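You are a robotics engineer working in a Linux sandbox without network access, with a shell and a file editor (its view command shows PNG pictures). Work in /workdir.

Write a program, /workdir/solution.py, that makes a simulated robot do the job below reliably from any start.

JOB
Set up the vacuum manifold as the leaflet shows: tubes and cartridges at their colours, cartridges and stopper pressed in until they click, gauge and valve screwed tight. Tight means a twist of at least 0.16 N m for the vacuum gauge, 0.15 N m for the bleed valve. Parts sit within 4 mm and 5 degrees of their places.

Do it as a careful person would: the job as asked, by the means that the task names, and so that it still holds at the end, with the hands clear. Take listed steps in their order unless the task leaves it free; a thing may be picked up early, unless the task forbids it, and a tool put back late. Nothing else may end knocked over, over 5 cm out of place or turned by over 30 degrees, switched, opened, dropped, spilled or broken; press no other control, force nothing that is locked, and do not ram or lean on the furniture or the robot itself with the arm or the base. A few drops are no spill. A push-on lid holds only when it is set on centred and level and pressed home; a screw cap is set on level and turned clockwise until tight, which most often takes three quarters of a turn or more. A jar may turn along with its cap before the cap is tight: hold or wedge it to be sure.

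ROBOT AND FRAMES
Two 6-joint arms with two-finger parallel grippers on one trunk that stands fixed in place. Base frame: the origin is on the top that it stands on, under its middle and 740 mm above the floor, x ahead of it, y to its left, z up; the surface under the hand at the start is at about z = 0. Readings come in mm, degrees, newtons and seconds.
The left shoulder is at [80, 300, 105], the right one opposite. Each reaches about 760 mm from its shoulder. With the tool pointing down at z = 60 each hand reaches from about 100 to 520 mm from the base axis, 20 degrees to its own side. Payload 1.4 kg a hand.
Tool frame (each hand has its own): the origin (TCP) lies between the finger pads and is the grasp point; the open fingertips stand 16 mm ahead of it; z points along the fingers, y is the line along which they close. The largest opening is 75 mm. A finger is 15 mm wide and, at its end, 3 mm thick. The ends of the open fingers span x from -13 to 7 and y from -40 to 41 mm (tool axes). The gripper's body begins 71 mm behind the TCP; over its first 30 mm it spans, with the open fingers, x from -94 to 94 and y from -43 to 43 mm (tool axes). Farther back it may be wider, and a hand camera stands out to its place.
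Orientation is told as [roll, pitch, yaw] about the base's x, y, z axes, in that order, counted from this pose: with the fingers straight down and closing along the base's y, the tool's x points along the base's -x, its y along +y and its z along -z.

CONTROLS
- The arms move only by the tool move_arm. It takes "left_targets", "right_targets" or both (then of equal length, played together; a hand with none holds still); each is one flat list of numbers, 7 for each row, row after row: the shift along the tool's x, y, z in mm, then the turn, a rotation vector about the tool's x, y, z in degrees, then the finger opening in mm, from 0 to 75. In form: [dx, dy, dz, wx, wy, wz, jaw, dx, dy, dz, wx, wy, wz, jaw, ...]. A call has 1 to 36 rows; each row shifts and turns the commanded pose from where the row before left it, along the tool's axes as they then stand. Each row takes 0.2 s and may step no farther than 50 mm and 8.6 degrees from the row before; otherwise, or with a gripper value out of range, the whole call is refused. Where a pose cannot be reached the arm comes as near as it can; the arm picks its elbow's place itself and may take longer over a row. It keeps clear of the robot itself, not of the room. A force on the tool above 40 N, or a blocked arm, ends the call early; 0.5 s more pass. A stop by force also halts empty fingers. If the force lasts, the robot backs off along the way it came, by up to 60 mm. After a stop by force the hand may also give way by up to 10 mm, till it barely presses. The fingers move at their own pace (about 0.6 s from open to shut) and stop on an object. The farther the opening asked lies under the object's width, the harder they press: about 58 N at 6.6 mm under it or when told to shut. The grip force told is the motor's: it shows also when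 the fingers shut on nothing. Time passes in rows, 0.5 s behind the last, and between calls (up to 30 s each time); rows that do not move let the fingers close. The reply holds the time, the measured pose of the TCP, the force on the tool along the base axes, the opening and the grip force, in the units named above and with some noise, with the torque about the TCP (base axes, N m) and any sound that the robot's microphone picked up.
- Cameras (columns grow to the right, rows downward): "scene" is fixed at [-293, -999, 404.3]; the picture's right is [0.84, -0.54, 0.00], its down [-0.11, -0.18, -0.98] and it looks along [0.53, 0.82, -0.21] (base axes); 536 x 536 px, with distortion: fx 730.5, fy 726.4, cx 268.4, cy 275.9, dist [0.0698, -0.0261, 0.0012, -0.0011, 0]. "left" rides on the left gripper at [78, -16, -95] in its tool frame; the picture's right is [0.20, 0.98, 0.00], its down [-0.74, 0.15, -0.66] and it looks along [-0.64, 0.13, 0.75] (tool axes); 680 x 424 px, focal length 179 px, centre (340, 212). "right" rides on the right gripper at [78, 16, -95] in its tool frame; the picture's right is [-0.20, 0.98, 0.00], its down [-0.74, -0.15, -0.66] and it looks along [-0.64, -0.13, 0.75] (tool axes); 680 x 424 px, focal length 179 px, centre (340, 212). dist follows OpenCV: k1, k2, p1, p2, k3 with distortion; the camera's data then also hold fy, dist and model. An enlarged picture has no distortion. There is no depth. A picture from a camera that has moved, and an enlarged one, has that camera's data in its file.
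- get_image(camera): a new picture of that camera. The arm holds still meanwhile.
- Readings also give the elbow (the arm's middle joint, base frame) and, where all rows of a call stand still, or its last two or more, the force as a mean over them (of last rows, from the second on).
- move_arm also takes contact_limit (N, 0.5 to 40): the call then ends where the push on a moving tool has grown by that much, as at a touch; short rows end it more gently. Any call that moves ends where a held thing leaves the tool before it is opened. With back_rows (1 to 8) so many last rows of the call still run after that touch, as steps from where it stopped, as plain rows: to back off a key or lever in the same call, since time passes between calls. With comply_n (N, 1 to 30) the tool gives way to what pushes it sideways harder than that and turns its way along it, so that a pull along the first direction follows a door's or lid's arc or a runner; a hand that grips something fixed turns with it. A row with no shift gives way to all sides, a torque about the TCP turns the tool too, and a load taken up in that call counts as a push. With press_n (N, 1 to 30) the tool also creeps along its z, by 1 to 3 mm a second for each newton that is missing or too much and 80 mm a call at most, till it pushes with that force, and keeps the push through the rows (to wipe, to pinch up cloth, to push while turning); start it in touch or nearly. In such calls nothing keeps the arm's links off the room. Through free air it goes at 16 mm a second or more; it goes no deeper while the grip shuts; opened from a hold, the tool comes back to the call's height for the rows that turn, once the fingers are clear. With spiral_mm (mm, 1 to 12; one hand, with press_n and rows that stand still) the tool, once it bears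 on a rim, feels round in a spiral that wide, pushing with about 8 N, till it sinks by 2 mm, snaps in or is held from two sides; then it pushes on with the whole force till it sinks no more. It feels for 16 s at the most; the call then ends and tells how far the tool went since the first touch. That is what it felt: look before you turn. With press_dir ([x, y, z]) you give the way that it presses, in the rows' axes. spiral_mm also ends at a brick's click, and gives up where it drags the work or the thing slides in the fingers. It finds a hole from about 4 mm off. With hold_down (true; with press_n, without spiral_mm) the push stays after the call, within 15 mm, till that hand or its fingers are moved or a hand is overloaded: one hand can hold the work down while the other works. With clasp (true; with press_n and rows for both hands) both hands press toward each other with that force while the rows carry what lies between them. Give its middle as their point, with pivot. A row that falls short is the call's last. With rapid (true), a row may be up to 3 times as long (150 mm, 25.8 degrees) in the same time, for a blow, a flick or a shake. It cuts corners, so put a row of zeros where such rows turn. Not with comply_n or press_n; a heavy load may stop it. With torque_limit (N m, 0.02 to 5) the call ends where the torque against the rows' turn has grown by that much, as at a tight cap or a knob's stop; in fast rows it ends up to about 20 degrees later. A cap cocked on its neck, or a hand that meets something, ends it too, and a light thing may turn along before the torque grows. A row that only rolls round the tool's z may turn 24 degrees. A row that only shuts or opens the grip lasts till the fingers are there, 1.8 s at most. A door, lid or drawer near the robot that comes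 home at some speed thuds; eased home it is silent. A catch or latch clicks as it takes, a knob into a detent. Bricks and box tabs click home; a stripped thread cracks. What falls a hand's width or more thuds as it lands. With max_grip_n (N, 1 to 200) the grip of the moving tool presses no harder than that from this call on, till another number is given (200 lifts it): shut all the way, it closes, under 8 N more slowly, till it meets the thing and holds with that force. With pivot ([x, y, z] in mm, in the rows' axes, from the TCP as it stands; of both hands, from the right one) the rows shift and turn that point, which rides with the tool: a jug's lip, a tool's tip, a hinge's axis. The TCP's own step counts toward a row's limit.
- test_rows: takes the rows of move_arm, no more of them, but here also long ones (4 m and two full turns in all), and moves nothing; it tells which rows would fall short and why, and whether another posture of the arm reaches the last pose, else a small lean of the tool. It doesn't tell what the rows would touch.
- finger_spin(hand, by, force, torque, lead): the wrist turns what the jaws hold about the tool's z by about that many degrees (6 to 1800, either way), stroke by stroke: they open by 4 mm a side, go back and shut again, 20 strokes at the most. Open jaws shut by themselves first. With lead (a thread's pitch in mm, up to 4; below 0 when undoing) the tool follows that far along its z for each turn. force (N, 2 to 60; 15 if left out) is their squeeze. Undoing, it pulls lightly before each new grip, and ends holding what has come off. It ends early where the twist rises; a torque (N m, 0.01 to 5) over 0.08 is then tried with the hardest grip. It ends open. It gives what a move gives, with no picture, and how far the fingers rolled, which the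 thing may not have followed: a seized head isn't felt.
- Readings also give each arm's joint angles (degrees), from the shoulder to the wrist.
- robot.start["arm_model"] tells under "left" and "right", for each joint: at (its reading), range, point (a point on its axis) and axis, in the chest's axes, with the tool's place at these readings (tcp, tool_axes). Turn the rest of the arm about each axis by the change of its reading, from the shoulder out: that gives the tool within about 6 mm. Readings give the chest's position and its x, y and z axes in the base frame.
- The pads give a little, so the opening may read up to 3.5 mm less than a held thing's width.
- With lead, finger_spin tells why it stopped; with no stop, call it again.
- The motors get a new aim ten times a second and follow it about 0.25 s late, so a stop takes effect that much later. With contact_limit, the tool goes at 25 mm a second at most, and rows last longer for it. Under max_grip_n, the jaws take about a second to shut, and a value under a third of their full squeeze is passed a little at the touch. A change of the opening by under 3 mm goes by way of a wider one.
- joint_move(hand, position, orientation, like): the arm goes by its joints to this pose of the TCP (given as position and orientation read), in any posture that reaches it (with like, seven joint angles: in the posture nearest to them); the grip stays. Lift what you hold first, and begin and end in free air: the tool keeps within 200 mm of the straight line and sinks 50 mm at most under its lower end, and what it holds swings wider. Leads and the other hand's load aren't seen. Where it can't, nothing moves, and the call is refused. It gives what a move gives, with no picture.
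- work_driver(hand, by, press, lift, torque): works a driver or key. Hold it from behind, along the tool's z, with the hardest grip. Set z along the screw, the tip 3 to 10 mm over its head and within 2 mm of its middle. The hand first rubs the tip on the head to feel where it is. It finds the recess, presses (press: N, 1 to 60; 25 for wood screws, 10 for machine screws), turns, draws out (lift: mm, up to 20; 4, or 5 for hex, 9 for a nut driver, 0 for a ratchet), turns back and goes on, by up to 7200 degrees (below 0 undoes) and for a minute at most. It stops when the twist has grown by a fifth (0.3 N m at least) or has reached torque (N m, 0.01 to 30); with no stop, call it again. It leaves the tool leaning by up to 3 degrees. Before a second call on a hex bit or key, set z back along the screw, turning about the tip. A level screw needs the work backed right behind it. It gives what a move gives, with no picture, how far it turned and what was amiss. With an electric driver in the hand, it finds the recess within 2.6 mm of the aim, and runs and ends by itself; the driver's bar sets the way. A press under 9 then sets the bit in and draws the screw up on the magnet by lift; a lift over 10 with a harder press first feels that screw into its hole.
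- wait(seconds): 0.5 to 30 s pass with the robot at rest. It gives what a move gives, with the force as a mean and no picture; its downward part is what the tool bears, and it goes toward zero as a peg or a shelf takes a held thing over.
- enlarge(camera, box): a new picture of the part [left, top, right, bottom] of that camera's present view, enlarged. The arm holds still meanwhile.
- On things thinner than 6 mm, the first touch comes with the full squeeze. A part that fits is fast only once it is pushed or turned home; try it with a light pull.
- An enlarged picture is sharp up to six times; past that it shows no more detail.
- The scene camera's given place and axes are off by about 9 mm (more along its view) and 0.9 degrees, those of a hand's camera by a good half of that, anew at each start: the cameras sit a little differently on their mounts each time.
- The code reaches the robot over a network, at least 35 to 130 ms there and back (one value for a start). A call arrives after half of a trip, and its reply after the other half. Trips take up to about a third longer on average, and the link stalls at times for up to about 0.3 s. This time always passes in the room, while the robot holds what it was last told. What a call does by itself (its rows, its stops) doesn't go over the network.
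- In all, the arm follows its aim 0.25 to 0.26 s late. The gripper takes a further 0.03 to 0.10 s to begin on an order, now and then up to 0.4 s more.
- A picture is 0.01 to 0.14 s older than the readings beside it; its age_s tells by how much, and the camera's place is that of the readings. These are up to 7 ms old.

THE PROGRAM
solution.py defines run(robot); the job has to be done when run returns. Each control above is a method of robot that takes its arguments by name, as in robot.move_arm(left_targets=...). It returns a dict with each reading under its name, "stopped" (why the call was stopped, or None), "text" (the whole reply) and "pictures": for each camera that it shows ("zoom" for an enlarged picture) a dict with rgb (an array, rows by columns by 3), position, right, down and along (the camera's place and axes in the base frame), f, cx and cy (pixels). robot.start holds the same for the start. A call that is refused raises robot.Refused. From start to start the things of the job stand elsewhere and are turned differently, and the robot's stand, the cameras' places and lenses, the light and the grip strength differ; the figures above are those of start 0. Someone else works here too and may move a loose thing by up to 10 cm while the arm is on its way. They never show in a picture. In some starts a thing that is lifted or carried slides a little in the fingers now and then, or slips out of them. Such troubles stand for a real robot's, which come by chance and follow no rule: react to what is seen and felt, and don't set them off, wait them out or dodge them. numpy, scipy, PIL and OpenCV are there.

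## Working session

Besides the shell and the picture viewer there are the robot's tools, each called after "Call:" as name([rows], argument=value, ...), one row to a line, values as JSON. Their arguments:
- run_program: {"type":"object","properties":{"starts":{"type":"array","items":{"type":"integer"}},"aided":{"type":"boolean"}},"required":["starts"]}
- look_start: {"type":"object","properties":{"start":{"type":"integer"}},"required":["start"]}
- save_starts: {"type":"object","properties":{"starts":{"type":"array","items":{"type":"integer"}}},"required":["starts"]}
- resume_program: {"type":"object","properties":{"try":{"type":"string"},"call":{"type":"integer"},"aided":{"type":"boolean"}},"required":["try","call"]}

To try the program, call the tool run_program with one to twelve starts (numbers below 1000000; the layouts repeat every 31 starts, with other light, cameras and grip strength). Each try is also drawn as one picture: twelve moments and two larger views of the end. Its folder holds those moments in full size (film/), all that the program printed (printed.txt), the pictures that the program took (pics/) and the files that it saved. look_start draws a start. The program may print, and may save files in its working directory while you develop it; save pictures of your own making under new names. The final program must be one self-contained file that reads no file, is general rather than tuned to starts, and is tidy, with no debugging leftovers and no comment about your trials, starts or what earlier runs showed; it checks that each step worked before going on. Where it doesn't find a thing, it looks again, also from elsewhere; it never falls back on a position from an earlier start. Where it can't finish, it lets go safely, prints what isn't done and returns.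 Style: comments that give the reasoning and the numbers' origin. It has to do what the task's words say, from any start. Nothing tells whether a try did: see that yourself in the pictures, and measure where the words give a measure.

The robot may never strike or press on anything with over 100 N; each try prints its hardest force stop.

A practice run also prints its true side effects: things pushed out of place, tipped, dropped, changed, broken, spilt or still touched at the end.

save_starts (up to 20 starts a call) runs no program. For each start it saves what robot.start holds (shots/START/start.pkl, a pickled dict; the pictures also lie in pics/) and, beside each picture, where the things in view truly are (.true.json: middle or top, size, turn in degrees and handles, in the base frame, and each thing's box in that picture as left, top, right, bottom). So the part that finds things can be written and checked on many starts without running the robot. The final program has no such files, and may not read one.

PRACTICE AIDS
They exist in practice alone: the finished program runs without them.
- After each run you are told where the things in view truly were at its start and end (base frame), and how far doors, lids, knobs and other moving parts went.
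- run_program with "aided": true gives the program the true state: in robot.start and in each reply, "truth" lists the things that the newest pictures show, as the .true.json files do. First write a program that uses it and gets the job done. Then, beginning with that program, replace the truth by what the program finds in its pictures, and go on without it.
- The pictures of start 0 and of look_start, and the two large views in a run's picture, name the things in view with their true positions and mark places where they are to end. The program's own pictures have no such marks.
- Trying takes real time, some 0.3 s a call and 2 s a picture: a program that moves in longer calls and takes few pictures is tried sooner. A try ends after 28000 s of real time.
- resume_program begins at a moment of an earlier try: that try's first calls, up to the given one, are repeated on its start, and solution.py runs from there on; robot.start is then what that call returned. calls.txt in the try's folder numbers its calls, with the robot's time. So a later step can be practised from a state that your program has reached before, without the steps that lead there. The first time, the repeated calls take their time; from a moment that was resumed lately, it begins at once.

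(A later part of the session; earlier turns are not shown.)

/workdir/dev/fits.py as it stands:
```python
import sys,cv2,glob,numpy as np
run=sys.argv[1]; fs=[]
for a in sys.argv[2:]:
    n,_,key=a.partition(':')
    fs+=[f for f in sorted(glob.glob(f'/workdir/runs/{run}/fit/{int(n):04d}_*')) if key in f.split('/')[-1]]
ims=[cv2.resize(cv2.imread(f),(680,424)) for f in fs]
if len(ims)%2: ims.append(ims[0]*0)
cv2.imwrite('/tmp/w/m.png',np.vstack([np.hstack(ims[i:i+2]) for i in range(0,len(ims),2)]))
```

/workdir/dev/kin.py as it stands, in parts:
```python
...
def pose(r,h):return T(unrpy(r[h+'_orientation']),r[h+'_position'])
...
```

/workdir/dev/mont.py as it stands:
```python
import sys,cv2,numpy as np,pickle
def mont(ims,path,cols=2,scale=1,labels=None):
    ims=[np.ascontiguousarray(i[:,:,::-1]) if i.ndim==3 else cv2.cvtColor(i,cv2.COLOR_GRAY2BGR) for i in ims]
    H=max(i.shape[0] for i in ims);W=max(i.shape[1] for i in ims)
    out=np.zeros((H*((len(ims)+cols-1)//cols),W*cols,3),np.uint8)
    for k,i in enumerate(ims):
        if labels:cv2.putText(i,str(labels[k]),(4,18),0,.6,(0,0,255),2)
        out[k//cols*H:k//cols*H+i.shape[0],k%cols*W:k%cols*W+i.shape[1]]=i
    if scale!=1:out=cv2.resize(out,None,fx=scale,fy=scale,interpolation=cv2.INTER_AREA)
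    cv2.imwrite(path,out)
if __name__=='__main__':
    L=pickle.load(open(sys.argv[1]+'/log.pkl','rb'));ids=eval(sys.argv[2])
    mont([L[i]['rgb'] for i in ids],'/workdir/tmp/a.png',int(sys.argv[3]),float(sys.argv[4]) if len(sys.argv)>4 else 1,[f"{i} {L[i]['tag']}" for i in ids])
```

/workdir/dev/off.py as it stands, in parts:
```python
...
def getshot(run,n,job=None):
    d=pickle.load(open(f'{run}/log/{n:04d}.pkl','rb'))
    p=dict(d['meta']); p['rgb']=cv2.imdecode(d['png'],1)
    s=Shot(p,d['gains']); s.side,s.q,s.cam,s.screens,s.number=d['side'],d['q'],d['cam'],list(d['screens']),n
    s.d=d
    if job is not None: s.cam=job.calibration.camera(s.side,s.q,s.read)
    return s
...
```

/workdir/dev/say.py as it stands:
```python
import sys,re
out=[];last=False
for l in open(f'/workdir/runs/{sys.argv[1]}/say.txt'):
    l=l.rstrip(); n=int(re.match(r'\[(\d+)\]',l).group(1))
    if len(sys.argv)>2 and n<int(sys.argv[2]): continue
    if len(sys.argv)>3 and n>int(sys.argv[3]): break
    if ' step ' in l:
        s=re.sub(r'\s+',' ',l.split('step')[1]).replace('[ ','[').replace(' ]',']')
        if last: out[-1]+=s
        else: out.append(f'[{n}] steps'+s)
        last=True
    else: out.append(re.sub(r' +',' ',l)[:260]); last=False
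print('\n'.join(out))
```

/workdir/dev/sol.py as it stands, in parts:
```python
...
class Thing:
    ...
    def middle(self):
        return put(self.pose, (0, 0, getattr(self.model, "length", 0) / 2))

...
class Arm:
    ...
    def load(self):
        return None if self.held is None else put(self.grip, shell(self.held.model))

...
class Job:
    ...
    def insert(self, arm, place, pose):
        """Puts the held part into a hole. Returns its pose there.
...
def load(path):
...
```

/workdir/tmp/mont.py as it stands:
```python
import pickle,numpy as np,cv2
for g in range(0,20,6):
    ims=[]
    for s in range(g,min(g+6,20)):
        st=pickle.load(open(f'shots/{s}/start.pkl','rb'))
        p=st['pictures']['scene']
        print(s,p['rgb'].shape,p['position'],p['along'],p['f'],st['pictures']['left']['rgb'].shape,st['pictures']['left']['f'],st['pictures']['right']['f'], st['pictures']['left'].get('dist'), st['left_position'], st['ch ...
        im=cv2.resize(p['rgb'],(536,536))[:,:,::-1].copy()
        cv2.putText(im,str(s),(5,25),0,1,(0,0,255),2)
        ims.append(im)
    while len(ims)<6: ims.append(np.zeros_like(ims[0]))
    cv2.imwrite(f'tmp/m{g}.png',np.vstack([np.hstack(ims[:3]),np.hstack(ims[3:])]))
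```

Call:
run_program(starts=[4,5,6,7,8,10,11,12,13])

```text
start 4: the program ran to its end; ended at 296 s after 217 calls; force stops 0; side effects: none; picture: runs/026_start4/film.png
truly, at the start (base frame, mm): collection rack middle [241.0, 400.0, 53.0], turned -129.0 degrees; manifold lid middle [431.0, 387.0, 22.0], turned -79.0 degrees; red collection tube middle [446.0, -170.0, 54.0], turned -90.0 degrees; yellow collection tube middle [446.0, -258.0, 54.0], turned -90.0 degrees; stopcock middle [157.0, -265.0, 6.0], turned -121.0 degrees; green collection tube middle [446.0, -82.0, 54.0], turned -90.0 degrees; stopcock middle [537.0, -165.0, 6.0], turned -15.0 degrees; blue collection tube middle [446.0, -214.0, 54.0], turned -90.0 degrees; stopcock middle [125.0, -167.0, 6.0], turned 127.0 degrees; purple collection tube middle [446.0, -126.0, 54.0], turned -90.0 degrees; stopcock middle [185.0, -7.0, 6.0], turned -148.0 degrees; red cartridge middle [398.0, -214.0, 42.0], turned 90.0 degrees; yellow cartridge middle [398.0, -82.0, 42.0], turned 90.0 degrees; green cartridge middle [412.0, -351.0, 9.0], turned -133.0 degrees; blue cartridge middle [355.0, -150.0, 9.0], turned 5.0 degrees; purple cartridge middle [398.0, -170.0, 42.0], turned 90.0 degrees
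truly, at the end (base frame, mm): collection rack middle [241.0, 400.0, 53.0], turned -129.0 degrees; manifold lid middle [431.0, 387.0, 22.0], turned -79.0 degrees; red collection tube middle [446.0, -170.0, 54.0], turned -90.0 degrees; yellow collection tube middle [446.0, -258.0, 54.0], turned -90.0 degrees; stopcock middle [157.0, -265.0, 6.0], turned -121.0 degrees; green collection tube middle [446.0, -82.0, 54.0], turned -90.0 degrees; stopcock middle [537.0, -165.0, 6.0], turned -15.0 degrees; blue collection tube middle [446.0, -214.0, 54.0], turned -90.0 degrees; stopcock middle [125.0, -167.0, 6.0], turned 127.0 degrees; purple collection tube middle [446.0, -126.0, 54.0], turned -90.0 degrees; stopcock middle [185.0, -7.0, 6.0], turned -148.0 degrees; red cartridge middle [398.0, -214.0, 42.0], turned 90.0 degrees; yellow cartridge middle [398.0, -82.0, 42.0], turned 90.0 degrees; green cartridge middle [412.0, -351.0, 9.0], turned -133.0 degrees; blue cartridge middle [355.0, -150.0, 9.0], turned 5.0 degrees; purple cartridge middle [398.0, -170.0, 42.0], turned 90.0 degrees
missing [('tube', 'yellow')] []
CHECKPOINT found call 217 cpu 39 
CHECKPOINT end call 217 cpu 39 {'move_arm': (54, 192, 1053), 'enlarge': (140, 128, 0), 'get_image': (23, 28, 0)}

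start 5: the program ran to its end; ended at 311 s after 251 calls; force stops 0; side effects: none; picture: runs/026_start5/film.png
truly, at the start (base frame, mm): collection rack middle [263.0, 102.0, 53.0], turned -6.0 degrees; manifold lid middle [346.0, 277.0, 22.0], turned -153.0 degrees; red collection tube middle [446.0, -370.0, 54.0], turned -90.0 degrees; stopcock middle [99.0, -473.0, 6.0], turned -27.0 degrees; yellow collection tube middle [446.0, -458.0, 54.0], turned -90.0 degrees; stopcock middle [169.0, -218.0, 6.0], turned 110.0 degrees; green collection tube middle [446.0, -282.0, 54.0], turned -90.0 degrees; stopcock middle [114.0, -404.0, 6.0], turned -63.0 degrees; blue collection tube middle [446.0, -414.0, 54.0], turned -90.0 degrees; stopcock middle [506.0, -311.0, 6.0], turned 33.0 degrees; purple collection tube middle [446.0, -326.0, 54.0], turned -90.0 degrees; stopcock middle [341.0, -471.0, 6.0], turned -5.0 degrees; red cartridge middle [398.0, -414.0, 42.0], turned 90.0 degrees; yellow cartridge middle [433.0, -125.0, 9.0], turned 177.0 degrees; green cartridge middle [380.0, -536.0, 9.0], turned 171.0 degrees; blue cartridge middle [398.0, -326.0, 42.0], turned 90.0 degrees
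truly, at the end (base frame, mm): collection rack middle [170.0, 119.0, 53.0], turned -6.0 degrees; manifold lid middle [346.0, 277.0, 22.0], turned -153.0 degrees; red collection tube middle [446.0, -370.0, 54.0], turned -90.0 degrees; stopcock middle [99.0, -473.0, 6.0], turned -27.0 degrees; yellow collection tube middle [446.0, -458.0, 54.0], turned -90.0 degrees; stopcock middle [169.0, -218.0, 6.0], turned 110.0 degrees; green collection tube middle [446.0, -282.0, 54.0], turned -90.0 degrees; stopcock middle [114.0, -404.0, 6.0], turned -63.0 degrees; blue collection tube middle [446.0, -414.0, 54.0], turned -90.0 degrees; stopcock middle [506.0, -311.0, 6.0], turned 33.0 degrees; purple collection tube middle [446.0, -326.0, 54.0], turned -90.0 degrees; stopcock middle [341.0, -471.0, 6.0], turned -5.0 degrees; red cartridge middle [398.0, -414.0, 42.0], turned 90.0 degrees; yellow cartridge middle [433.0, -125.0, 9.0], turned 177.0 degrees; green cartridge middle [380.0, -536.0, 9.0], turned 171.0 degrees; blue cartridge middle [398.0, -326.0, 42.0], turned 90.0 degrees
missing [('cartridge', 'purple'), ('valve', None)] []
missing [('cartridge', 'purple'), ('valve', None)] []
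missing [('cartridge', 'purple'), ('valve', None)] []
CHECKPOINT found call 251 cpu 49 
CHECKPOINT end call 251 cpu 49 {'move_arm': (59, 202, 1038), 'enlarge': (165, 148, 0), 'get_image': (27, 34, 0)}

start 6: the program ran to its end; ended at 175 s after 132 calls; force stops 0; side effects: none; picture: runs/026_start6/film.png
truly, at the start (base frame, mm): collection rack middle [195.0, 449.0, 53.0], turned 70.0 degrees; manifold lid middle [443.0, 391.0, 22.0], turned -89.0 degrees; red collection tube middle [446.0, -170.0, 54.0], turned -90.0 degrees; stopcock middle [295.0, 266.0, 6.0], turned -166.0 degrees; yellow collection tube middle [446.0, -258.0, 54.0], turned -90.0 degrees; stopcock middle [187.0, 267.0, 6.0], turned -97.0 degrees; green collection tube middle [446.0, -82.0, 54.0], turned -90.0 degrees; stopcock middle [566.0, -152.0, 6.0], turned 175.0 degrees; blue collection tube middle [446.0, -214.0, 54.0], turned -90.0 degrees; stopcock middle [348.0, -33.0, 6.0], turned 10.0 degrees; purple collection tube middle [446.0, -126.0, 54.0], turned -90.0 degrees; stopcock middle [165.0, -85.0, 6.0], turned -60.0 degrees; red cartridge middle [398.0, -214.0, 42.0], turned 90.0 degrees; yellow cartridge middle [473.0, 1.0, 9.0], turned -119.0 degrees; green cartridge middle [382.0, -343.0, 9.0], turned 39.0 degrees; blue cartridge middle [398.0, -126.0, 42.0], turned 90.0 degrees
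truly, at the end (base frame, mm): collection rack middle [195.0, 449.0, 53.0], turned 70.0 degrees; manifold lid middle [443.0, 391.0, 22.0], turned -89.0 degrees; red collection tube middle [446.0, -170.0, 54.0], turned -90.0 degrees; stopcock middle [295.0, 266.0, 6.0], turned -166.0 degrees; yellow collection tube middle [446.0, -258.0, 54.0], turned -90.0 degrees; stopcock middle [187.0, 267.0, 6.0], turned -97.0 degrees; green collection tube middle [446.0, -82.0, 54.0], turned -90.0 degrees; stopcock middle [566.0, -152.0, 6.0], turned 175.0 degrees; blue collection tube middle [446.0, -214.0, 54.0], turned -90.0 degrees; stopcock middle [348.0, -33.0, 6.0], turned 10.0 degrees; purple collection tube middle [446.0, -126.0, 54.0], turned -90.0 degrees; stopcock middle [165.0, -85.0, 6.0], turned -60.0 degrees; red cartridge middle [398.0, -214.0, 42.0], turned 90.0 degrees; yellow cartridge middle [473.0, 1.0, 9.0], turned -119.0 degrees; green cartridge middle [382.0, -343.0, 9.0], turned 39.0 degrees; blue cartridge middle [398.0, -126.0, 42.0], turned 90.0 degrees
CHECKPOINT found call 132 cpu 25 
CHECKPOINT end call 132 cpu 25 {'move_arm': (36, 123, 643), 'enlarge': (83, 73, 0), 'get_image': (13, 15, 0)}

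start 7: the program ran to its end; ended at 178 s after 128 calls; force stops 0; side effects: none; picture: runs/026_start7/film.png
truly, at the start (base frame, mm): collection rack middle [148.0, 127.0, 53.0], turned 92.0 degrees; manifold lid middle [414.0, 250.0, 22.0], turned -33.0 degrees; red collection tube middle [477.0, -345.0, 54.0], turned -91.0 degrees; stopcock middle [155.0, -121.0, 6.0], turned 65.0 degrees; yellow collection tube middle [475.0, -433.0, 54.0], turned -91.0 degrees; stopcock middle [156.0, -238.0, 6.0], turned -106.0 degrees; green collection tube middle [478.0, -257.0, 54.0], turned -91.0 degrees; stopcock middle [107.0, -422.0, 6.0], turned 43.0 degrees; stopcock middle [99.0, -509.0, 6.0], turned 81.0 degrees; purple collection tube middle [477.0, -301.0, 54.0], turned -91.0 degrees; stopcock middle [436.0, -157.0, 6.0], turned -115.0 degrees; red cartridge middle [428.0, -388.0, 42.0], turned 89.0 degrees; yellow cartridge middle [363.0, -237.0, 9.0], turned -103.0 degrees; green cartridge middle [380.0, -519.0, 9.0], turned 22.0 degrees; blue cartridge middle [429.0, -300.0, 42.0], turned 89.0 degrees; purple cartridge middle [429.0, -344.0, 42.0], turned 89.0 degrees
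truly, at the end (base frame, mm): collection rack middle [148.0, 127.0, 53.0], turned 92.0 degrees; manifold lid middle [414.0, 250.0, 22.0], turned -33.0 degrees; red collection tube middle [477.0, -345.0, 54.0], turned -91.0 degrees; stopcock middle [155.0, -121.0, 6.0], turned 65.0 degrees; yellow collection tube middle [475.0, -433.0, 54.0], turned -91.0 degrees; stopcock middle [156.0, -238.0, 6.0], turned -106.0 degrees; green collection tube middle [478.0, -257.0, 54.0], turned -91.0 degrees; stopcock middle [107.0, -422.0, 6.0], turned 43.0 degrees; blue collection tube middle [476.0, -389.0, 54.0], turned -91.0 degrees; stopcock middle [99.0, -509.0, 6.0], turned 81.0 degrees; purple collection tube middle [477.0, -301.0, 54.0], turned -91.0 degrees; stopcock middle [436.0, -157.0, 6.0], turned -115.0 degrees; red cartridge middle [428.0, -388.0, 42.0], turned 89.0 degrees; yellow cartridge middle [363.0, -237.0, 9.0], turned -103.0 degrees; green cartridge middle [380.0, -519.0, 9.0], turned 22.0 degrees; blue cartridge middle [429.0, -300.0, 42.0], turned 89.0 degrees
CHECKPOINT found call 128 cpu 26 
CHECKPOINT end call 128 cpu 26 {'move_arm': (34, 119, 626), 'enlarge': (83, 82, 0), 'get_image': (11, 16, 0)}

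start 8: the program ran to its end; ended at 263 s after 219 calls; force stops 0; side effects: none; picture: runs/026_start8/film.png
truly, at the start (base frame, mm): collection rack middle [170.0, 111.0, 53.0], turned -59.0 degrees; manifold lid middle [432.0, 332.0, 22.0], turned -81.0 degrees; red collection tube middle [466.0, -301.0, 54.0], turned -94.0 degrees; stopcock middle [432.0, 26.0, 6.0], turned -99.0 degrees; yellow collection tube middle [460.0, -389.0, 54.0], turned -94.0 degrees; stopcock middle [444.0, -61.0, 6.0], turned 34.0 degrees; green collection tube middle [472.0, -213.0, 54.0], turned -94.0 degrees; stopcock middle [223.0, -65.0, 6.0], turned -49.0 degrees; blue collection tube middle [463.0, -345.0, 54.0], turned -94.0 degrees; stopcock middle [392.0, -213.0, 6.0], turned -6.0 degrees; purple collection tube middle [469.0, -257.0, 54.0], turned -94.0 degrees; stopcock middle [495.0, -162.0, 6.0], turned -118.0 degrees; red cartridge middle [327.0, -203.0, 31.0], turned 168.0 degrees; yellow cartridge middle [414.0, -151.0, 9.0], turned -92.0 degrees; green cartridge middle [412.0, -385.0, 42.0], turned 86.0 degrees; blue cartridge middle [421.0, -254.0, 42.0], turned 86.0 degrees
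truly, at the end (base frame, mm): collection rack middle [170.0, 111.0, 53.0], turned -59.0 degrees; manifold lid middle [432.0, 332.0, 22.0], turned -81.0 degrees; red collection tube middle [466.0, -301.0, 54.0], turned -94.0 degrees; stopcock middle [432.0, 26.0, 6.0], turned -99.0 degrees; yellow collection tube middle [460.0, -389.0, 54.0], turned -94.0 degrees; stopcock middle [444.0, -61.0, 6.0], turned 34.0 degrees; green collection tube middle [472.0, -213.0, 54.0], turned -94.0 degrees; stopcock middle [223.0, -65.0, 6.0], turned -49.0 degrees; blue collection tube middle [463.0, -345.0, 54.0], turned -94.0 degrees; stopcock middle [392.0, -213.0, 6.0], turned -6.0 degrees; purple collection tube middle [469.0, -257.0, 54.0], turned -94.0 degrees; stopcock middle [495.0, -162.0, 6.0], turned -118.0 degrees; red cartridge middle [327.0, -203.0, 31.0], turned 168.0 degrees; yellow cartridge middle [414.0, -151.0, 9.0], turned -92.0 degrees; green cartridge middle [412.0, -385.0, 42.0], turned 86.0 degrees; blue cartridge middle [421.0, -254.0, 42.0], turned 86.0 degrees
missing [('stopcock', None)] []
CHECKPOINT found call 219 cpu 39 
CHECKPOINT end call 219 cpu 39 {'move_arm': (53, 173, 947), 'enlarge': (145, 122, 0), 'get_image': (21, 23, 0)}

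start 10: the program ran to its end; ended at 228 s after 148 calls; force stops 0; side effects: none; picture: runs/026_start10/film.png
truly, at the start (base frame, mm): collection rack middle [222.0, 436.0, 53.0], turned -1.0 degrees; manifold lid middle [431.0, 519.0, 22.0], turned 79.0 degrees; red collection tube middle [458.0, -169.0, 54.0], turned -86.0 degrees; stopcock middle [255.0, -50.0, 6.0], turned 106.0 degrees; yellow collection tube middle [464.0, -257.0, 54.0], turned -86.0 degrees; stopcock middle [461.0, -334.0, 6.0], turned 132.0 degrees; green collection tube middle [452.0, -81.0, 54.0], turned -86.0 degrees; stopcock middle [166.0, -280.0, 6.0], turned 93.0 degrees; blue collection tube middle [461.0, -213.0, 54.0], turned -86.0 degrees; stopcock middle [227.0, 122.0, 6.0], turned 76.0 degrees; purple collection tube middle [455.0, -125.0, 54.0], turned -86.0 degrees; stopcock middle [534.0, -214.0, 6.0], turned 27.0 degrees; red cartridge middle [413.0, -216.0, 42.0], turned 94.0 degrees; yellow cartridge middle [356.0, -85.0, 9.0], turned -176.0 degrees; green cartridge middle [379.0, -314.0, 9.0], turned -139.0 degrees; blue cartridge middle [407.0, -128.0, 42.0], turned 94.0 degrees
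truly, at the end (base frame, mm): collection rack middle [222.0, 436.0, 53.0], turned -1.0 degrees; manifold lid middle [431.0, 519.0, 22.0], turned 79.0 degrees; red collection tube middle [458.0, -169.0, 54.0], turned -86.0 degrees; stopcock middle [255.0, -50.0, 6.0], turned 106.0 degrees; yellow collection tube middle [464.0, -257.0, 54.0], turned -86.0 degrees; stopcock middle [461.0, -334.0, 6.0], turned 132.0 degrees; green collection tube middle [452.0, -81.0, 54.0], turned -86.0 degrees; stopcock middle [166.0, -280.0, 6.0], turned 93.0 degrees; blue collection tube middle [461.0, -213.0, 54.0], turned -86.0 degrees; stopcock middle [227.0, 122.0, 6.0], turned 76.0 degrees; purple collection tube middle [455.0, -125.0, 54.0], turned -86.0 degrees; stopcock middle [534.0, -214.0, 6.0], turned 27.0 degrees; red cartridge middle [413.0, -216.0, 42.0], turned 94.0 degrees; yellow cartridge middle [356.0, -85.0, 9.0], turned -176.0 degrees; green cartridge middle [379.0, -314.0, 9.0], turned -139.0 degrees; blue cartridge middle [407.0, -128.0, 42.0], turned 94.0 degrees
CHECKPOINT found call 148 cpu 26 
CHECKPOINT end call 148 cpu 26 {'move_arm': (46, 160, 852), 'enlarge': (89, 83, 0), 'get_image': (13, 15, 0)}

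start 11: the program ran to its end; ended at 180 s after 136 calls; force stops 0; side effects: none; picture: runs/026_start11/film.png
truly, at the start (base frame, mm): collection rack middle [239.0, 274.0, 53.0], turned 175.0 degrees; manifold lid middle [487.0, 363.0, 22.0], turned -90.0 degrees; red collection tube middle [436.0, -281.0, 54.0], turned -90.0 degrees; stopcock middle [550.0, -281.0, 6.0], turned 144.0 degrees; yellow collection tube middle [436.0, -369.0, 54.0], turned -90.0 degrees; stopcock middle [216.0, 24.0, 6.0], turned -38.0 degrees; green collection tube middle [436.0, -193.0, 54.0], turned -90.0 degrees; stopcock middle [431.0, -52.0, 6.0], turned -85.0 degrees; blue collection tube middle [436.0, -325.0, 54.0], turned -90.0 degrees; stopcock middle [324.0, -465.0, 6.0], turned -110.0 degrees; purple collection tube middle [436.0, -237.0, 54.0], turned -90.0 degrees; stopcock middle [151.0, -215.0, 6.0], turned 80.0 degrees; red cartridge middle [388.0, -325.0, 42.0], turned 90.0 degrees; yellow cartridge middle [371.0, -139.0, 9.0], turned 111.0 degrees; green cartridge middle [411.0, -459.0, 9.0], turned -126.0 degrees; blue cartridge middle [388.0, -237.0, 42.0], turned 90.0 degrees
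truly, at the end (base frame, mm): collection rack middle [239.0, 274.0, 53.0], turned 175.0 degrees; manifold lid middle [487.0, 363.0, 22.0], turned -90.0 degrees; red collection tube middle [436.0, -281.0, 54.0], turned -90.0 degrees; stopcock middle [550.0, -281.0, 6.0], turned 144.0 degrees; yellow collection tube middle [436.0, -369.0, 54.0], turned -90.0 degrees; stopcock middle [216.0, 24.0, 6.0], turned -38.0 degrees; green collection tube middle [436.0, -193.0, 54.0], turned -90.0 degrees; stopcock middle [431.0, -52.0, 6.0], turned -85.0 degrees; blue collection tube middle [436.0, -325.0, 54.0], turned -90.0 degrees; stopcock middle [324.0, -465.0, 6.0], turned -110.0 degrees; purple collection tube middle [436.0, -237.0, 54.0], turned -90.0 degrees; stopcock middle [151.0, -215.0, 6.0], turned 80.0 degrees; red cartridge middle [388.0, -325.0, 42.0], turned 90.0 degrees; yellow cartridge middle [371.0, -139.0, 9.0], turned 111.0 degrees; green cartridge middle [411.0, -459.0, 9.0], turned -126.0 degrees; blue cartridge middle [388.0, -237.0, 42.0], turned 90.0 degrees
CHECKPOINT found call 136 cpu 27 
CHECKPOINT end call 136 cpu 27 {'move_arm': (37, 122, 641), 'enlarge': (86, 75, 0), 'get_image': (13, 16, 0)}

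start 12: the program ran to its end; ended at 873 s after 531 calls; force stops 0; side effects: none; picture: runs/026_start12/film.png
truly, at the start (base frame, mm): collection rack middle [203.0, 409.0, 53.0], turned -113.0 degrees; manifold lid middle [436.0, 430.0, 22.0], turned -109.0 degrees; red collection tube middle [446.0, -170.0, 54.0], turned -90.0 degrees; stopcock middle [366.0, -366.0, 6.0], turned -49.0 degrees; yellow collection tube middle [446.0, -258.0, 54.0], turned -90.0 degrees; stopcock middle [95.0, -112.0, 6.0], turned 131.0 degrees; green collection tube middle [446.0, -82.0, 54.0], turned -90.0 degrees; stopcock middle [540.0, -202.0, 6.0], turned -151.0 degrees; blue collection tube middle [446.0, -214.0, 54.0], turned -90.0 degrees; stopcock middle [174.0, -20.0, 6.0], turned -89.0 degrees; purple collection tube middle [446.0, -126.0, 54.0], turned -90.0 degrees; stopcock middle [142.0, -339.0, 6.0], turned 56.0 degrees; red cartridge middle [398.0, -214.0, 42.0], turned 90.0 degrees; yellow cartridge middle [463.0, 7.0, 9.0], turned -47.0 degrees; green cartridge middle [398.0, -258.0, 42.0], turned 90.0 degrees; blue cartridge middle [398.0, -126.0, 42.0], turned 90.0 degrees
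truly, at the end (base frame, mm): collection rack middle [203.0, 409.0, 53.0], turned -113.0 degrees; manifold lid middle [436.0, 430.0, 22.0], turned -109.0 degrees; red collection tube middle [446.0, -170.0, 54.0], turned -90.0 degrees; stopcock middle [366.0, -366.0, 6.0], turned -49.0 degrees; yellow collection tube middle [446.0, -258.0, 54.0], turned -90.0 degrees; stopcock middle [95.0, -112.0, 6.0], turned 131.0 degrees; green collection tube middle [446.0, -82.0, 54.0], turned -90.0 degrees; stopcock middle [540.0, -202.0, 6.0], turned -151.0 degrees; blue collection tube middle [446.0, -214.0, 54.0], turned -90.0 degrees; stopcock middle [174.0, -20.0, 6.0], turned -89.0 degrees; purple collection tube middle [446.0, -126.0, 54.0], turned -90.0 degrees; stopcock middle [142.0, -339.0, 6.0], turned 56.0 degrees; red cartridge middle [398.0, -214.0, 42.0], turned 90.0 degrees; yellow cartridge middle [463.0, 7.0, 9.0], turned -47.0 degrees; green cartridge middle [398.0, -258.0, 42.0], turned 90.0 degrees; blue cartridge middle [398.0, -126.0, 42.0], turned 90.0 degrees
missing [('gauge', None), ('valve', None), ('stopcock', None)] []
missing [('gauge', None), ('valve', None), ('stopcock', None)] []
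missing [('gauge', None), ('valve', None), ('stopcock', None)] []
CHECKPOINT found call 531 cpu 88 
CHECKPOINT end call 531 cpu 88 {'move_arm': (185, 621, 3316), 'enlarge': (313, 279, 0), 'get_image': (33, 37, 0)}

start 13: the program ran to its end; ended at 568 s after 325 calls; force stops 0; side effects: none; picture: runs/026_start13/film.png
truly, at the start (base frame, mm): collection rack middle [289.0, 416.0, 53.0], turned -59.0 degrees; manifold lid middle [457.0, 380.0, 22.0], turned -93.0 degrees; red collection tube middle [472.0, -152.0, 54.0], turned -96.0 degrees; stopcock middle [496.0, 9.0, 6.0], turned -90.0 degrees; yellow collection tube middle [463.0, -239.0, 54.0], turned -96.0 degrees; stopcock middle [504.0, -317.0, 6.0], turned 95.0 degrees; green collection tube middle [481.0, -64.0, 54.0], turned -96.0 degrees; stopcock middle [205.0, 91.0, 6.0], turned -77.0 degrees; blue collection tube middle [468.0, -196.0, 54.0], turned -96.0 degrees; stopcock middle [173.0, -237.0, 6.0], turned -90.0 degrees; purple collection tube middle [477.0, -108.0, 54.0], turned -96.0 degrees; stopcock middle [177.0, 13.0, 6.0], turned 104.0 degrees; red cartridge middle [420.0, -191.0, 42.0], turned 84.0 degrees; yellow cartridge middle [441.0, 20.0, 9.0], turned 172.0 degrees; green cartridge middle [415.0, -234.0, 42.0], turned 84.0 degrees; blue cartridge middle [366.0, -146.0, 9.0], turned -177.0 degrees
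truly, at the end (base frame, mm): collection rack middle [289.0, 416.0, 53.0], turned -59.0 degrees; manifold lid middle [457.0, 380.0, 22.0], turned -93.0 degrees; red collection tube middle [472.0, -152.0, 54.0], turned -96.0 degrees; stopcock middle [496.0, 9.0, 6.0], turned -90.0 degrees; yellow collection tube middle [463.0, -239.0, 54.0], turned -96.0 degrees; stopcock middle [504.0, -317.0, 6.0], turned 95.0 degrees; green collection tube middle [481.0, -64.0, 54.0], turned -96.0 degrees; stopcock middle [205.0, 91.0, 6.0], turned -77.0 degrees; blue collection tube middle [468.0, -196.0, 54.0], turned -96.0 degrees; stopcock middle [173.0, -237.0, 6.0], turned -90.0 degrees; purple collection tube middle [477.0, -108.0, 54.0], turned -96.0 degrees; stopcock middle [177.0, 13.0, 6.0], turned 104.0 degrees; red cartridge middle [420.0, -191.0, 42.0], turned 84.0 degrees; yellow cartridge middle [441.0, 20.0, 9.0], turned 172.0 degrees; green cartridge middle [415.0, -234.0, 42.0], turned 84.0 degrees; blue cartridge middle [366.0, -146.0, 9.0], turned -177.0 degrees
missing [('stopcock', None), ('stopper', None)] []
CHECKPOINT found call 325 cpu 50 
CHECKPOINT end call 325 cpu 50 {'move_arm': (108, 386, 2110), 'enlarge': (194, 180, 0), 'get_image': (23, 27, 0)}
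```

```bash
cd /workdir && ls runs | tail -12 && cat > /tmp/w/p4.py <<'EOF'
import sys; sys.path.insert(0,'/workdir/dev')
from off import *
for s in sys.argv[1:]:
    job=load(f'/workdir/runs/{s}/found.pkl')[0]
    out=[]
    for t in job.room.things:
        if t.seat is not None and t.kind in('tube','cartridge'): continue
        a=t.pose[:3,2]
        out.append(f"{t.name[:3] if t.colour else ''}{t.kind[:5]}({t.middle[0]:.0f},{t.middle[1]:.0f},{t.middle[2]:.0f}{'^' if a[2]>.9 else 'v' if a[2]<-.9 else ''}{'s' if t.seat else ''})")
    print(s,' '.join(out))
EOF
python3 /tmp/w/p4.py 026_start{4,5,6,7,8,10,11,12,13}
```

```text
025_start4
025_start5
025_start6
026_start10
026_start11
026_start12
026_start13
026_start4
026_start5
026_start6
026_start7
026_start8
026_start4 block(273,-166,1^) lid(424,391,-1^) rack(235,404,-1^) stand(418,-166,1^) tank(322,114,-0^) gauge(297,-121,40^s) valve(297,-211,44^s) stopc(169,180,7) stopc(180,-4,7) stopc(120,-164,7) stopc(533,-160,6) stopp(248,-324,7) grecartr(409,-345,9) blucartr(351,-145,9) stopc(155,-262,7)
026_start5 rack(156,117,-1^) stand(405,-372,1^) block(261,-371,1^) lid(334,275,-0^) tank(311,-92,-0^) gauge(284,-325,41^s) stopc(155,-220,7) yelcartr(417,-129,9) grecartr(360,-540,9) stopp(307,-565,7) stopc(80,-472,6) stopc(489,-314,7) stopc(324,-472,7) stopc(98,-405,6)
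026_start6 block(264,-168,1^) rack(194,448,-1^) lid(442,390,-1^) stand(423,-170,0^) tank(327,108,-1^) gauge(288,-122,41^s) yelcartr(473,2,9) valve(344,-186,12) stopc(349,-32,7) stopc(166,-87,7) stopc(295,265,6) stopc(569,-153,6) stopp(223,-349,7) stopc(186,265,6) grecartr(384,-342,9)
026_start7 lid(411,242,-1^) rack(145,122,-0^) stand(445,-351,1^) block(269,-375,1^) tank(321,-95,-0^) gauge(293,-330,40^s) stopc(429,-164,7) stopc(149,-124,7) stopc(91,-512,7) stopc(148,-241,7) valve(350,-477,13) yelcartr(356,-242,9) grecartr(372,-524,9) stopc(100,-425,7) stopp(346,-238,7)
026_start8 block(251,-250,1^) stand(432,-303,1^) lid(431,328,-1^) rack(165,111,-1^) tank(320,6,-0^) gauge(285,-213,40^s) valve(264,-300,44^s) stopc(436,-66,7) stopc(425,23,7) stopc(485,-166,7) stopc(382,-216,7) stopp(307,-443,7) yelcartr(404,-154,9) redcartr(320,-212,9) stopc(216,-66,7)
026_start10 block(262,-184,1^) stand(423,-178,1^) rack(221,432,-1^) lid(431,512,-1^) tank(320,104,0^) gauge(288,-141,40^s) valve(284,-231,43^s) stopc(221,118,6) purcartr(347,-211,9) yelcartr(346,-91,9) grecartr(365,-320,9) stopc(521,-223,6) stopc(153,-282,7) stopc(247,-55,7) stopc(447,-343,6) stopp(133,-362,7)
026_start11 rack(248,266,-1^) lid(497,346,-1^) stand(402,-294,0^) block(267,-279,1^) tank(326,-2,0^) gauge(292,-236,40^s) valve(290,-325,44^s) stopc(216,18,6) stopc(427,-66,7) yelcartr(367,-153,9) stopc(145,-219,7) stopp(136,-278,7) stopc(308,-476,7) grecartr(395,-472,9) stopc(539,-299,6)
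026_start12 block(275,-171,1^) rack(209,408,-1^) lid(442,427,-1^) stand(420,-173,1^) tank(329,108,-0^) yelcartr(464,1,9) stopc(175,-20,7) stopc(93,-111,6) stopc(536,-207,7) stopp(503,-431,7) stopc(359,-368,7)
026_start13 block(276,-171,1^) stand(448,-153,1^) lid(465,376,-1^) rack(297,414,-1^) tank(330,108,0^) gauge(301,-126,40^s) stopc(208,90,7) stopc(179,13,7) yelcartr(443,18,9) stopc(172,-237,7) valve(358,-198,13) blucartr(366,-148,9) stopc(501,-323,7) stopp(204,-362,7) stopc(498,6,7)
```

```bash
cd /workdir && python3 dev/say.py 026_start12 60 200 | grep -v residual | cut -c1-100 | head -90; echo; python3 dev/say.py 026_start5 | grep -v "residual" | cut -c1-100 | awk 'NR>2' | grep -n "valve\|purple\|yellow\|block\|rack" | head -50
```

```text
[60] fit 48 lid g1.00 n514 p0.00 [440.3 431.2 -6.6]
[61] fit 49 stand g0.82 n382 p0.00 [ 423.2 -170.9 1.5]
[79] fit 62 stand g0.79 n629 p0.00 [ 420.5 -174.8 -0.7]
[80] fit 63 block g0.98 n378 p0.00 [ 275. -170.7 1.1]
[87] fit 68 lid g1.00 n546 p0.00 [442.8 429.1 -0.3]
[88] fit 69 rack g0.97 n402 p0.00 [209.5 409.6 -0.8]
[91] fit 71 rack g0.72 n593 p0.00 [209.8 411.1 -1.7]
[94] fit 73 lid g1.00 n586 p0.00 [444.1 427.7 -1.3]
[95] fit 74 stand g0.74 n629 p0.00 [ 419.2 -171.6 -2. ]
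[98] fit 76 block g0.84 n462 p0.00 [ 274.2 -171.6 -0.2]
[98] fit 70 tank g0.94 n257 p0.00 [328. 107.8 -1.7]
[98] fit 72 tank g0.88 n324 p0.00 [328.9 108.6 -1.4]
[98] fit 75 tank g0.98 n296 p0.00 [329.7 107.8 -0.7]
[100] fit 77 stand g0.81 n575 p0.00 [ 421.7 -172.5 0.9]
[101] fit 78 ('tube', 'red') g0.94 n210 p1.00 [ 443.8 -173.4 4.9]
[101] fit 78 ('tube', 'green') g0.85 n210 p1.00 [445.3 -85.2 5. ]
[101] fit 78 ('tube', 'blue') g0.85 n213 p0.60 [ 443. -217.3 4.9]
[101] fit 78 ('tube', 'purple') g0.93 n207 p1.00 [ 444.6 -129.3 4.8]
[103] fit 79 stand g0.80 n314 p0.00 [ 422.7 -173.4 1.7]
[106] fit 81 stand g0.74 n588 p0.00 [ 419.6 -173.9 1.3]
[107] fit 82 ('cartridge', 'red') g0.81 n225 p1.00 [ 394. -217.1 4.3]
[107] fit 82 ('cartridge', 'green') g0.82 n225 p1.00 [ 393.3 -260.8 4. ]
[107] fit 82 ('cartridge', 'blue') g0.77 n222 p0.80 [ 395.6 -129.1 4.3]
[107] fit 82 ('cartridge', 'purple') g0.82 n223 p1.00 [ 394.8 -173.2 4.3]
[109] fit 83 block g0.90 n365 p0.00 [ 273.9 -171. 0.7]
[110] fit 84 ('gauge', None) g0.25 n329 p1.00 [ 299.7 -126.7 17.2]
[110] seed yellow [450. -9. 10.] 9
[112] fit 85 ('valve', None) g0.24 n220 p0.24 [470.5 -37.6 13.1]
[112] fit 85 ('cartridge', 'yellow') g0.98 n324 p1.00 [492.2 26.5 7.1]
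[112] seed white [169. -21. 10.] 8
[114] fit 86 ('stopcock', None) g0.92 n237 p0.98 [199.6 -20. 6.8]
[114] seed white [ 98. -107. 10.] 7
[116] fit 87 ('stopcock', None) g0.90 n229 p1.00 [ 74.7 -126.6 6. ]
[116] seed yellow [ 335. -117. 10.] 6
[118] fit 88 ('valve', None) g0.19 n171 p0.11 [ 356.1 -139.9 13. ]
[118] fit 88 ('tube', 'yellow') g0.34 n151 p0.67 [ 331.4 -204.4 7.8]
[118] seed white [ 533. -203. 10.] 6
[120] fit 89 ('stopcock', None) g0.95 n221 p1.00 [ 547.4 -228.5 7.1]
[120] seed black [ 350. -113. 10.] 4
[122] fit 90 ('stopper', None) g0.54 n132 p0.63 [ 341.3 -126.2 7.8]
[122] fit 90 ('stopper', None) g0.56 n91 p0.56 [ 310.9 -123.3 7.3]
[122] fit 90 ('gauge', None) g0.45 n322 p1.00 [ 397.1 -126.8 19.6]
[122] fit 90 ('gauge', None) g0.22 n342 p1.00 [ 375.2 -111.5 46.3]
[122] seed white [ 364. -101. 10.] 4
[123] fit 91 ('stopcock', None) g0.48 n118 p1.00 [377.6 -97.1 6.6]
[123] seed black [ 532. -408. 10.] 4
[125] fit 92 ('stopper', None) g0.70 n138 p0.97 [ 486.2 -442. 7.5]
[125] seed black [ 534. -597. 10.] 3
[127] fit 93 ('gauge', None) g0.35 n350 p1.00 [ 553.2 -592.6 21.1]
[127] seed black [ 536. -503. 10.] 3
[129] seed black [ 332. -855. 10.] 3
[131] fit 95 ('gauge', None) g0.20 n376 p1.00 [ 321.4 -813.4 20.4]
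[131] seed yellow [ 347. -182. 10.] 3
[134] fit 96 ('valve', None) g0.23 n181 p0.80 [ 363.4 -194.3 13.3]
[134] fit 96 ('tube', 'yellow') g0.25 n155 p1.00 [ 275.3 -253.9 8.1]
[134] seed white [ 357. -370. 10.] 3
[136] fit 97 ('stopcock', None) g0.93 n205 p0.98 [ 378.3 -352. 6.6]
[136] seed yellow [ 349. -207. 10.] 2
[138] fit 98 ('valve', None) g0.35 n172 p0.58 [ 310.3 -186.1 13.6]
[138] fit 98 ('tube', 'yellow') g0.77 n143 p0.92 [ 442. -262.1 5.1]
[138] seed white [ 364. -144. 10.] 2
[140] fit 99 ('stopcock', None) g0.21 n204 p0.83 [ 376.5 -164.1 43.2]
[140] seed white [284. 8. 10.] 2
[142] fit 100 ('stopcock', None) g0.26 n221 p0.20 [271.3 -7.6 6.6]
[142] fit 100 ('stopcock', None) g0.16 n214 p0.31 [273.6 -7. 6.5]
[142] seed white [ 504. -594. 10.] 2
[144] fit 101 ('stopcock', None) g0.24 n208 p0.38 [ 519.4 -558.6 6.6]
[144] fit 101 ('stopcock', None) g0.33 n207 p0.09 [ 520.7 -581.7 6.7]
[144] seed black [ 542. -435. 10.] 2
[146] seed yellow [ 457. -255. 47.] 2
[148] seed black [ 144. -329. 10.] 2
[150] fit 104 ('gauge', None) g0.22 n362 p1.00 [ 125.2 -373.3 21.8]
[150] seed white [ 143. -341. 10.] 2
[151] fit 105 ('stopcock', None) g0.88 n228 p0.49 [ 117.6 -323.5 7.2]
[151] seed white [109. 77. 10.] 2
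[153] seed white [ 85. 108. 10.] 2
[154] seed black [ 241. -299. 10.] 2
[155] fit 108 ('gauge', None) g0.29 n226 p1.00 [ 236.4 -240.4 21.5]
[155] fit 108 ('gauge', None) g0.17 n319 p1.00 [ 230.8 -315. 45.8]
[155] seed white [343. 209. 10.] 1
[157] fit 109 ('stopcock', None) g0.24 n209 p0.00 [375.7 206.7 6.6]
[157] fit 109 ('stopcock', None) g0.23 n207 p0.00 [374.2 206.8 6.6]
[157] seed white [401. 153. 10.] 1
[158] seed white [386. 43. 10.] 1
[160] seed black [ 531. -619. 10.] 1
[162] seed black [ 540. -532. 10.] 1
[164] seed white [ 508. -620. 10.] 1
[166] fit 114 ('stopcock', None) g0.39 n231 p0.00 [ 516.7 -629.6 6.2]
[166] fit 114 ('stopcock', None) g0.35 n239 p0.02 [ 475.1 -638.5 6.6]
[166] seed white [293. 323. 10.] 1

1:[10] fit 7 rack g0.92 n634 p0.00 [268.8 98.9 8.7]
3:[17] fit 13 rack g0.81 n626 p0.00 [278. 105.5 -1.6]
5:[40] fit 31 block g0.98 n257 p0.00 [ 261.9 -374.6 1.1]
7:[47] fit 37 block g0.82 n396 p0.00 [ 260.6 -376.3 0.5]
9:[55] fit 43 rack g0.81 n659 p0.00 [259.8 99.9 -0.1]
11:[62] fit 49 rack g0.79 n632 p0.00 [252.1 101.6 0.3]
12:[75] fit 59 rack g0.97 n581 p0.00 [254.3 97.2 1.3]
14:[77] fit 61 block g1.00 n208 p0.00 [ 261.4 -371.9 0.7]
17:[85] fit 66 rack g0.74 n403 p0.00 [250.7 98.7 -0.4]
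19:[89] fit 69 block g0.89 n348 p0.00 [ 261.4 -371.5 1.3]
25:[92] fit 71 ('tube', 'yellow') g0.90 n169 p1.00 [ 429.3 -460.8 4.7]
28:[92] fit 71 ('tube', 'purple') g0.72 n209 p1.00 [ 429.9 -328.5 4.5]
32:[97] fit 74 block g0.93 n370 p0.00 [ 260.5 -370.1 0.4]
38:[102] seed yellow [ 419. -105. 10.] 5
39:[104] fit 78 ('valve', None) g0.16 n203 p0.35 [ 453.9 -112.3 13. ]
40:[104] fit 78 ('cartridge', 'yellow') g0.85 n332 p0.85 [ 414.6 -167.4 7.4]
55:[133] fit 97 rack g0.39 n551 p0.00 [255.5 105.5 -0.9]
56:[134] fit 98 rack g0.93 n490 p0.00 [153.8 114.9 -2.1]
58:[145] fit 107 block g0.98 n378 p0.00 [ 260.9 -372.1 0.8]
62:[159] fit 119 block g1.00 n324 p0.00 [ 259.9 -371.8 1. ]
64:[166] fit 125 block g0.98 n421 p0.00 [ 260.1 -372. 0.6]
67:[174] fit 130 block g0.93 n147 p0.00 [ 260.7 -371.6 0.7]
68:[177] fit 132 block g1.00 n202 p0.00 [ 260.6 -372.1 1.1]
70:[185] fit 139 rack g0.92 n478 p0.00 [157.5 115.8 -0.9]
71:[195] fit 147 rack g0.98 n595 p0.00 [154. 116. -1.7]
73:[197] fit 149 block g0.77 n193 p0.00 [ 259.2 -369.2 1.8]
75:[205] fit 156 rack g0.89 n447 p0.00 [155.5 116.9 -1.3]
76:[211] fit 161 block g0.96 n344 p0.00 [ 260.6 -370.8 1.1]
78:[218] fit 167 block g0.99 n318 p0.00 [ 260.6 -370.6 1.1]
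81:[226] fit 174 block g1.00 n317 p0.00 [ 260.4 -371.6 1.2]
83:[233] fit 180 block g0.82 n422 p0.00 [ 260.6 -371.6 1.1]
87:[244] fit 187 block g0.95 n146 p0.00 [ 260.5 -370.3 0.8]
88:[247] fit 189 block g0.94 n146 p0.00 [ 260.5 -371.7 1. ]
89:[250] fit 191 block g1.00 n210 p0.00 [ 260. -371.7 1.1]
```

```bash
cd /workdir && python3 dev/fits.py 026_start12 90:gauge 96:valve 98:valve 105 && cp /tmp/w/m.png /tmp/w/m1.png; python3 - <<'EOF'
import sys; sys.path.insert(0,'/workdir/dev')
from off import *
ims=[]
for n in (74,75,107,125):
    s=getshot('/workdir/runs/026_start5',n); im=s.rgb[...,::-1].copy(); cv2.putText(im,str(n),(4,20),0,.7,(0,255,255),2); ims.append(im)
cv2.imwrite('/tmp/w/m.png',np.vstack([np.hstack(ims[i:i+2]) for i in range(0,4,2)]))
EOF
```

```text
(no output)
```

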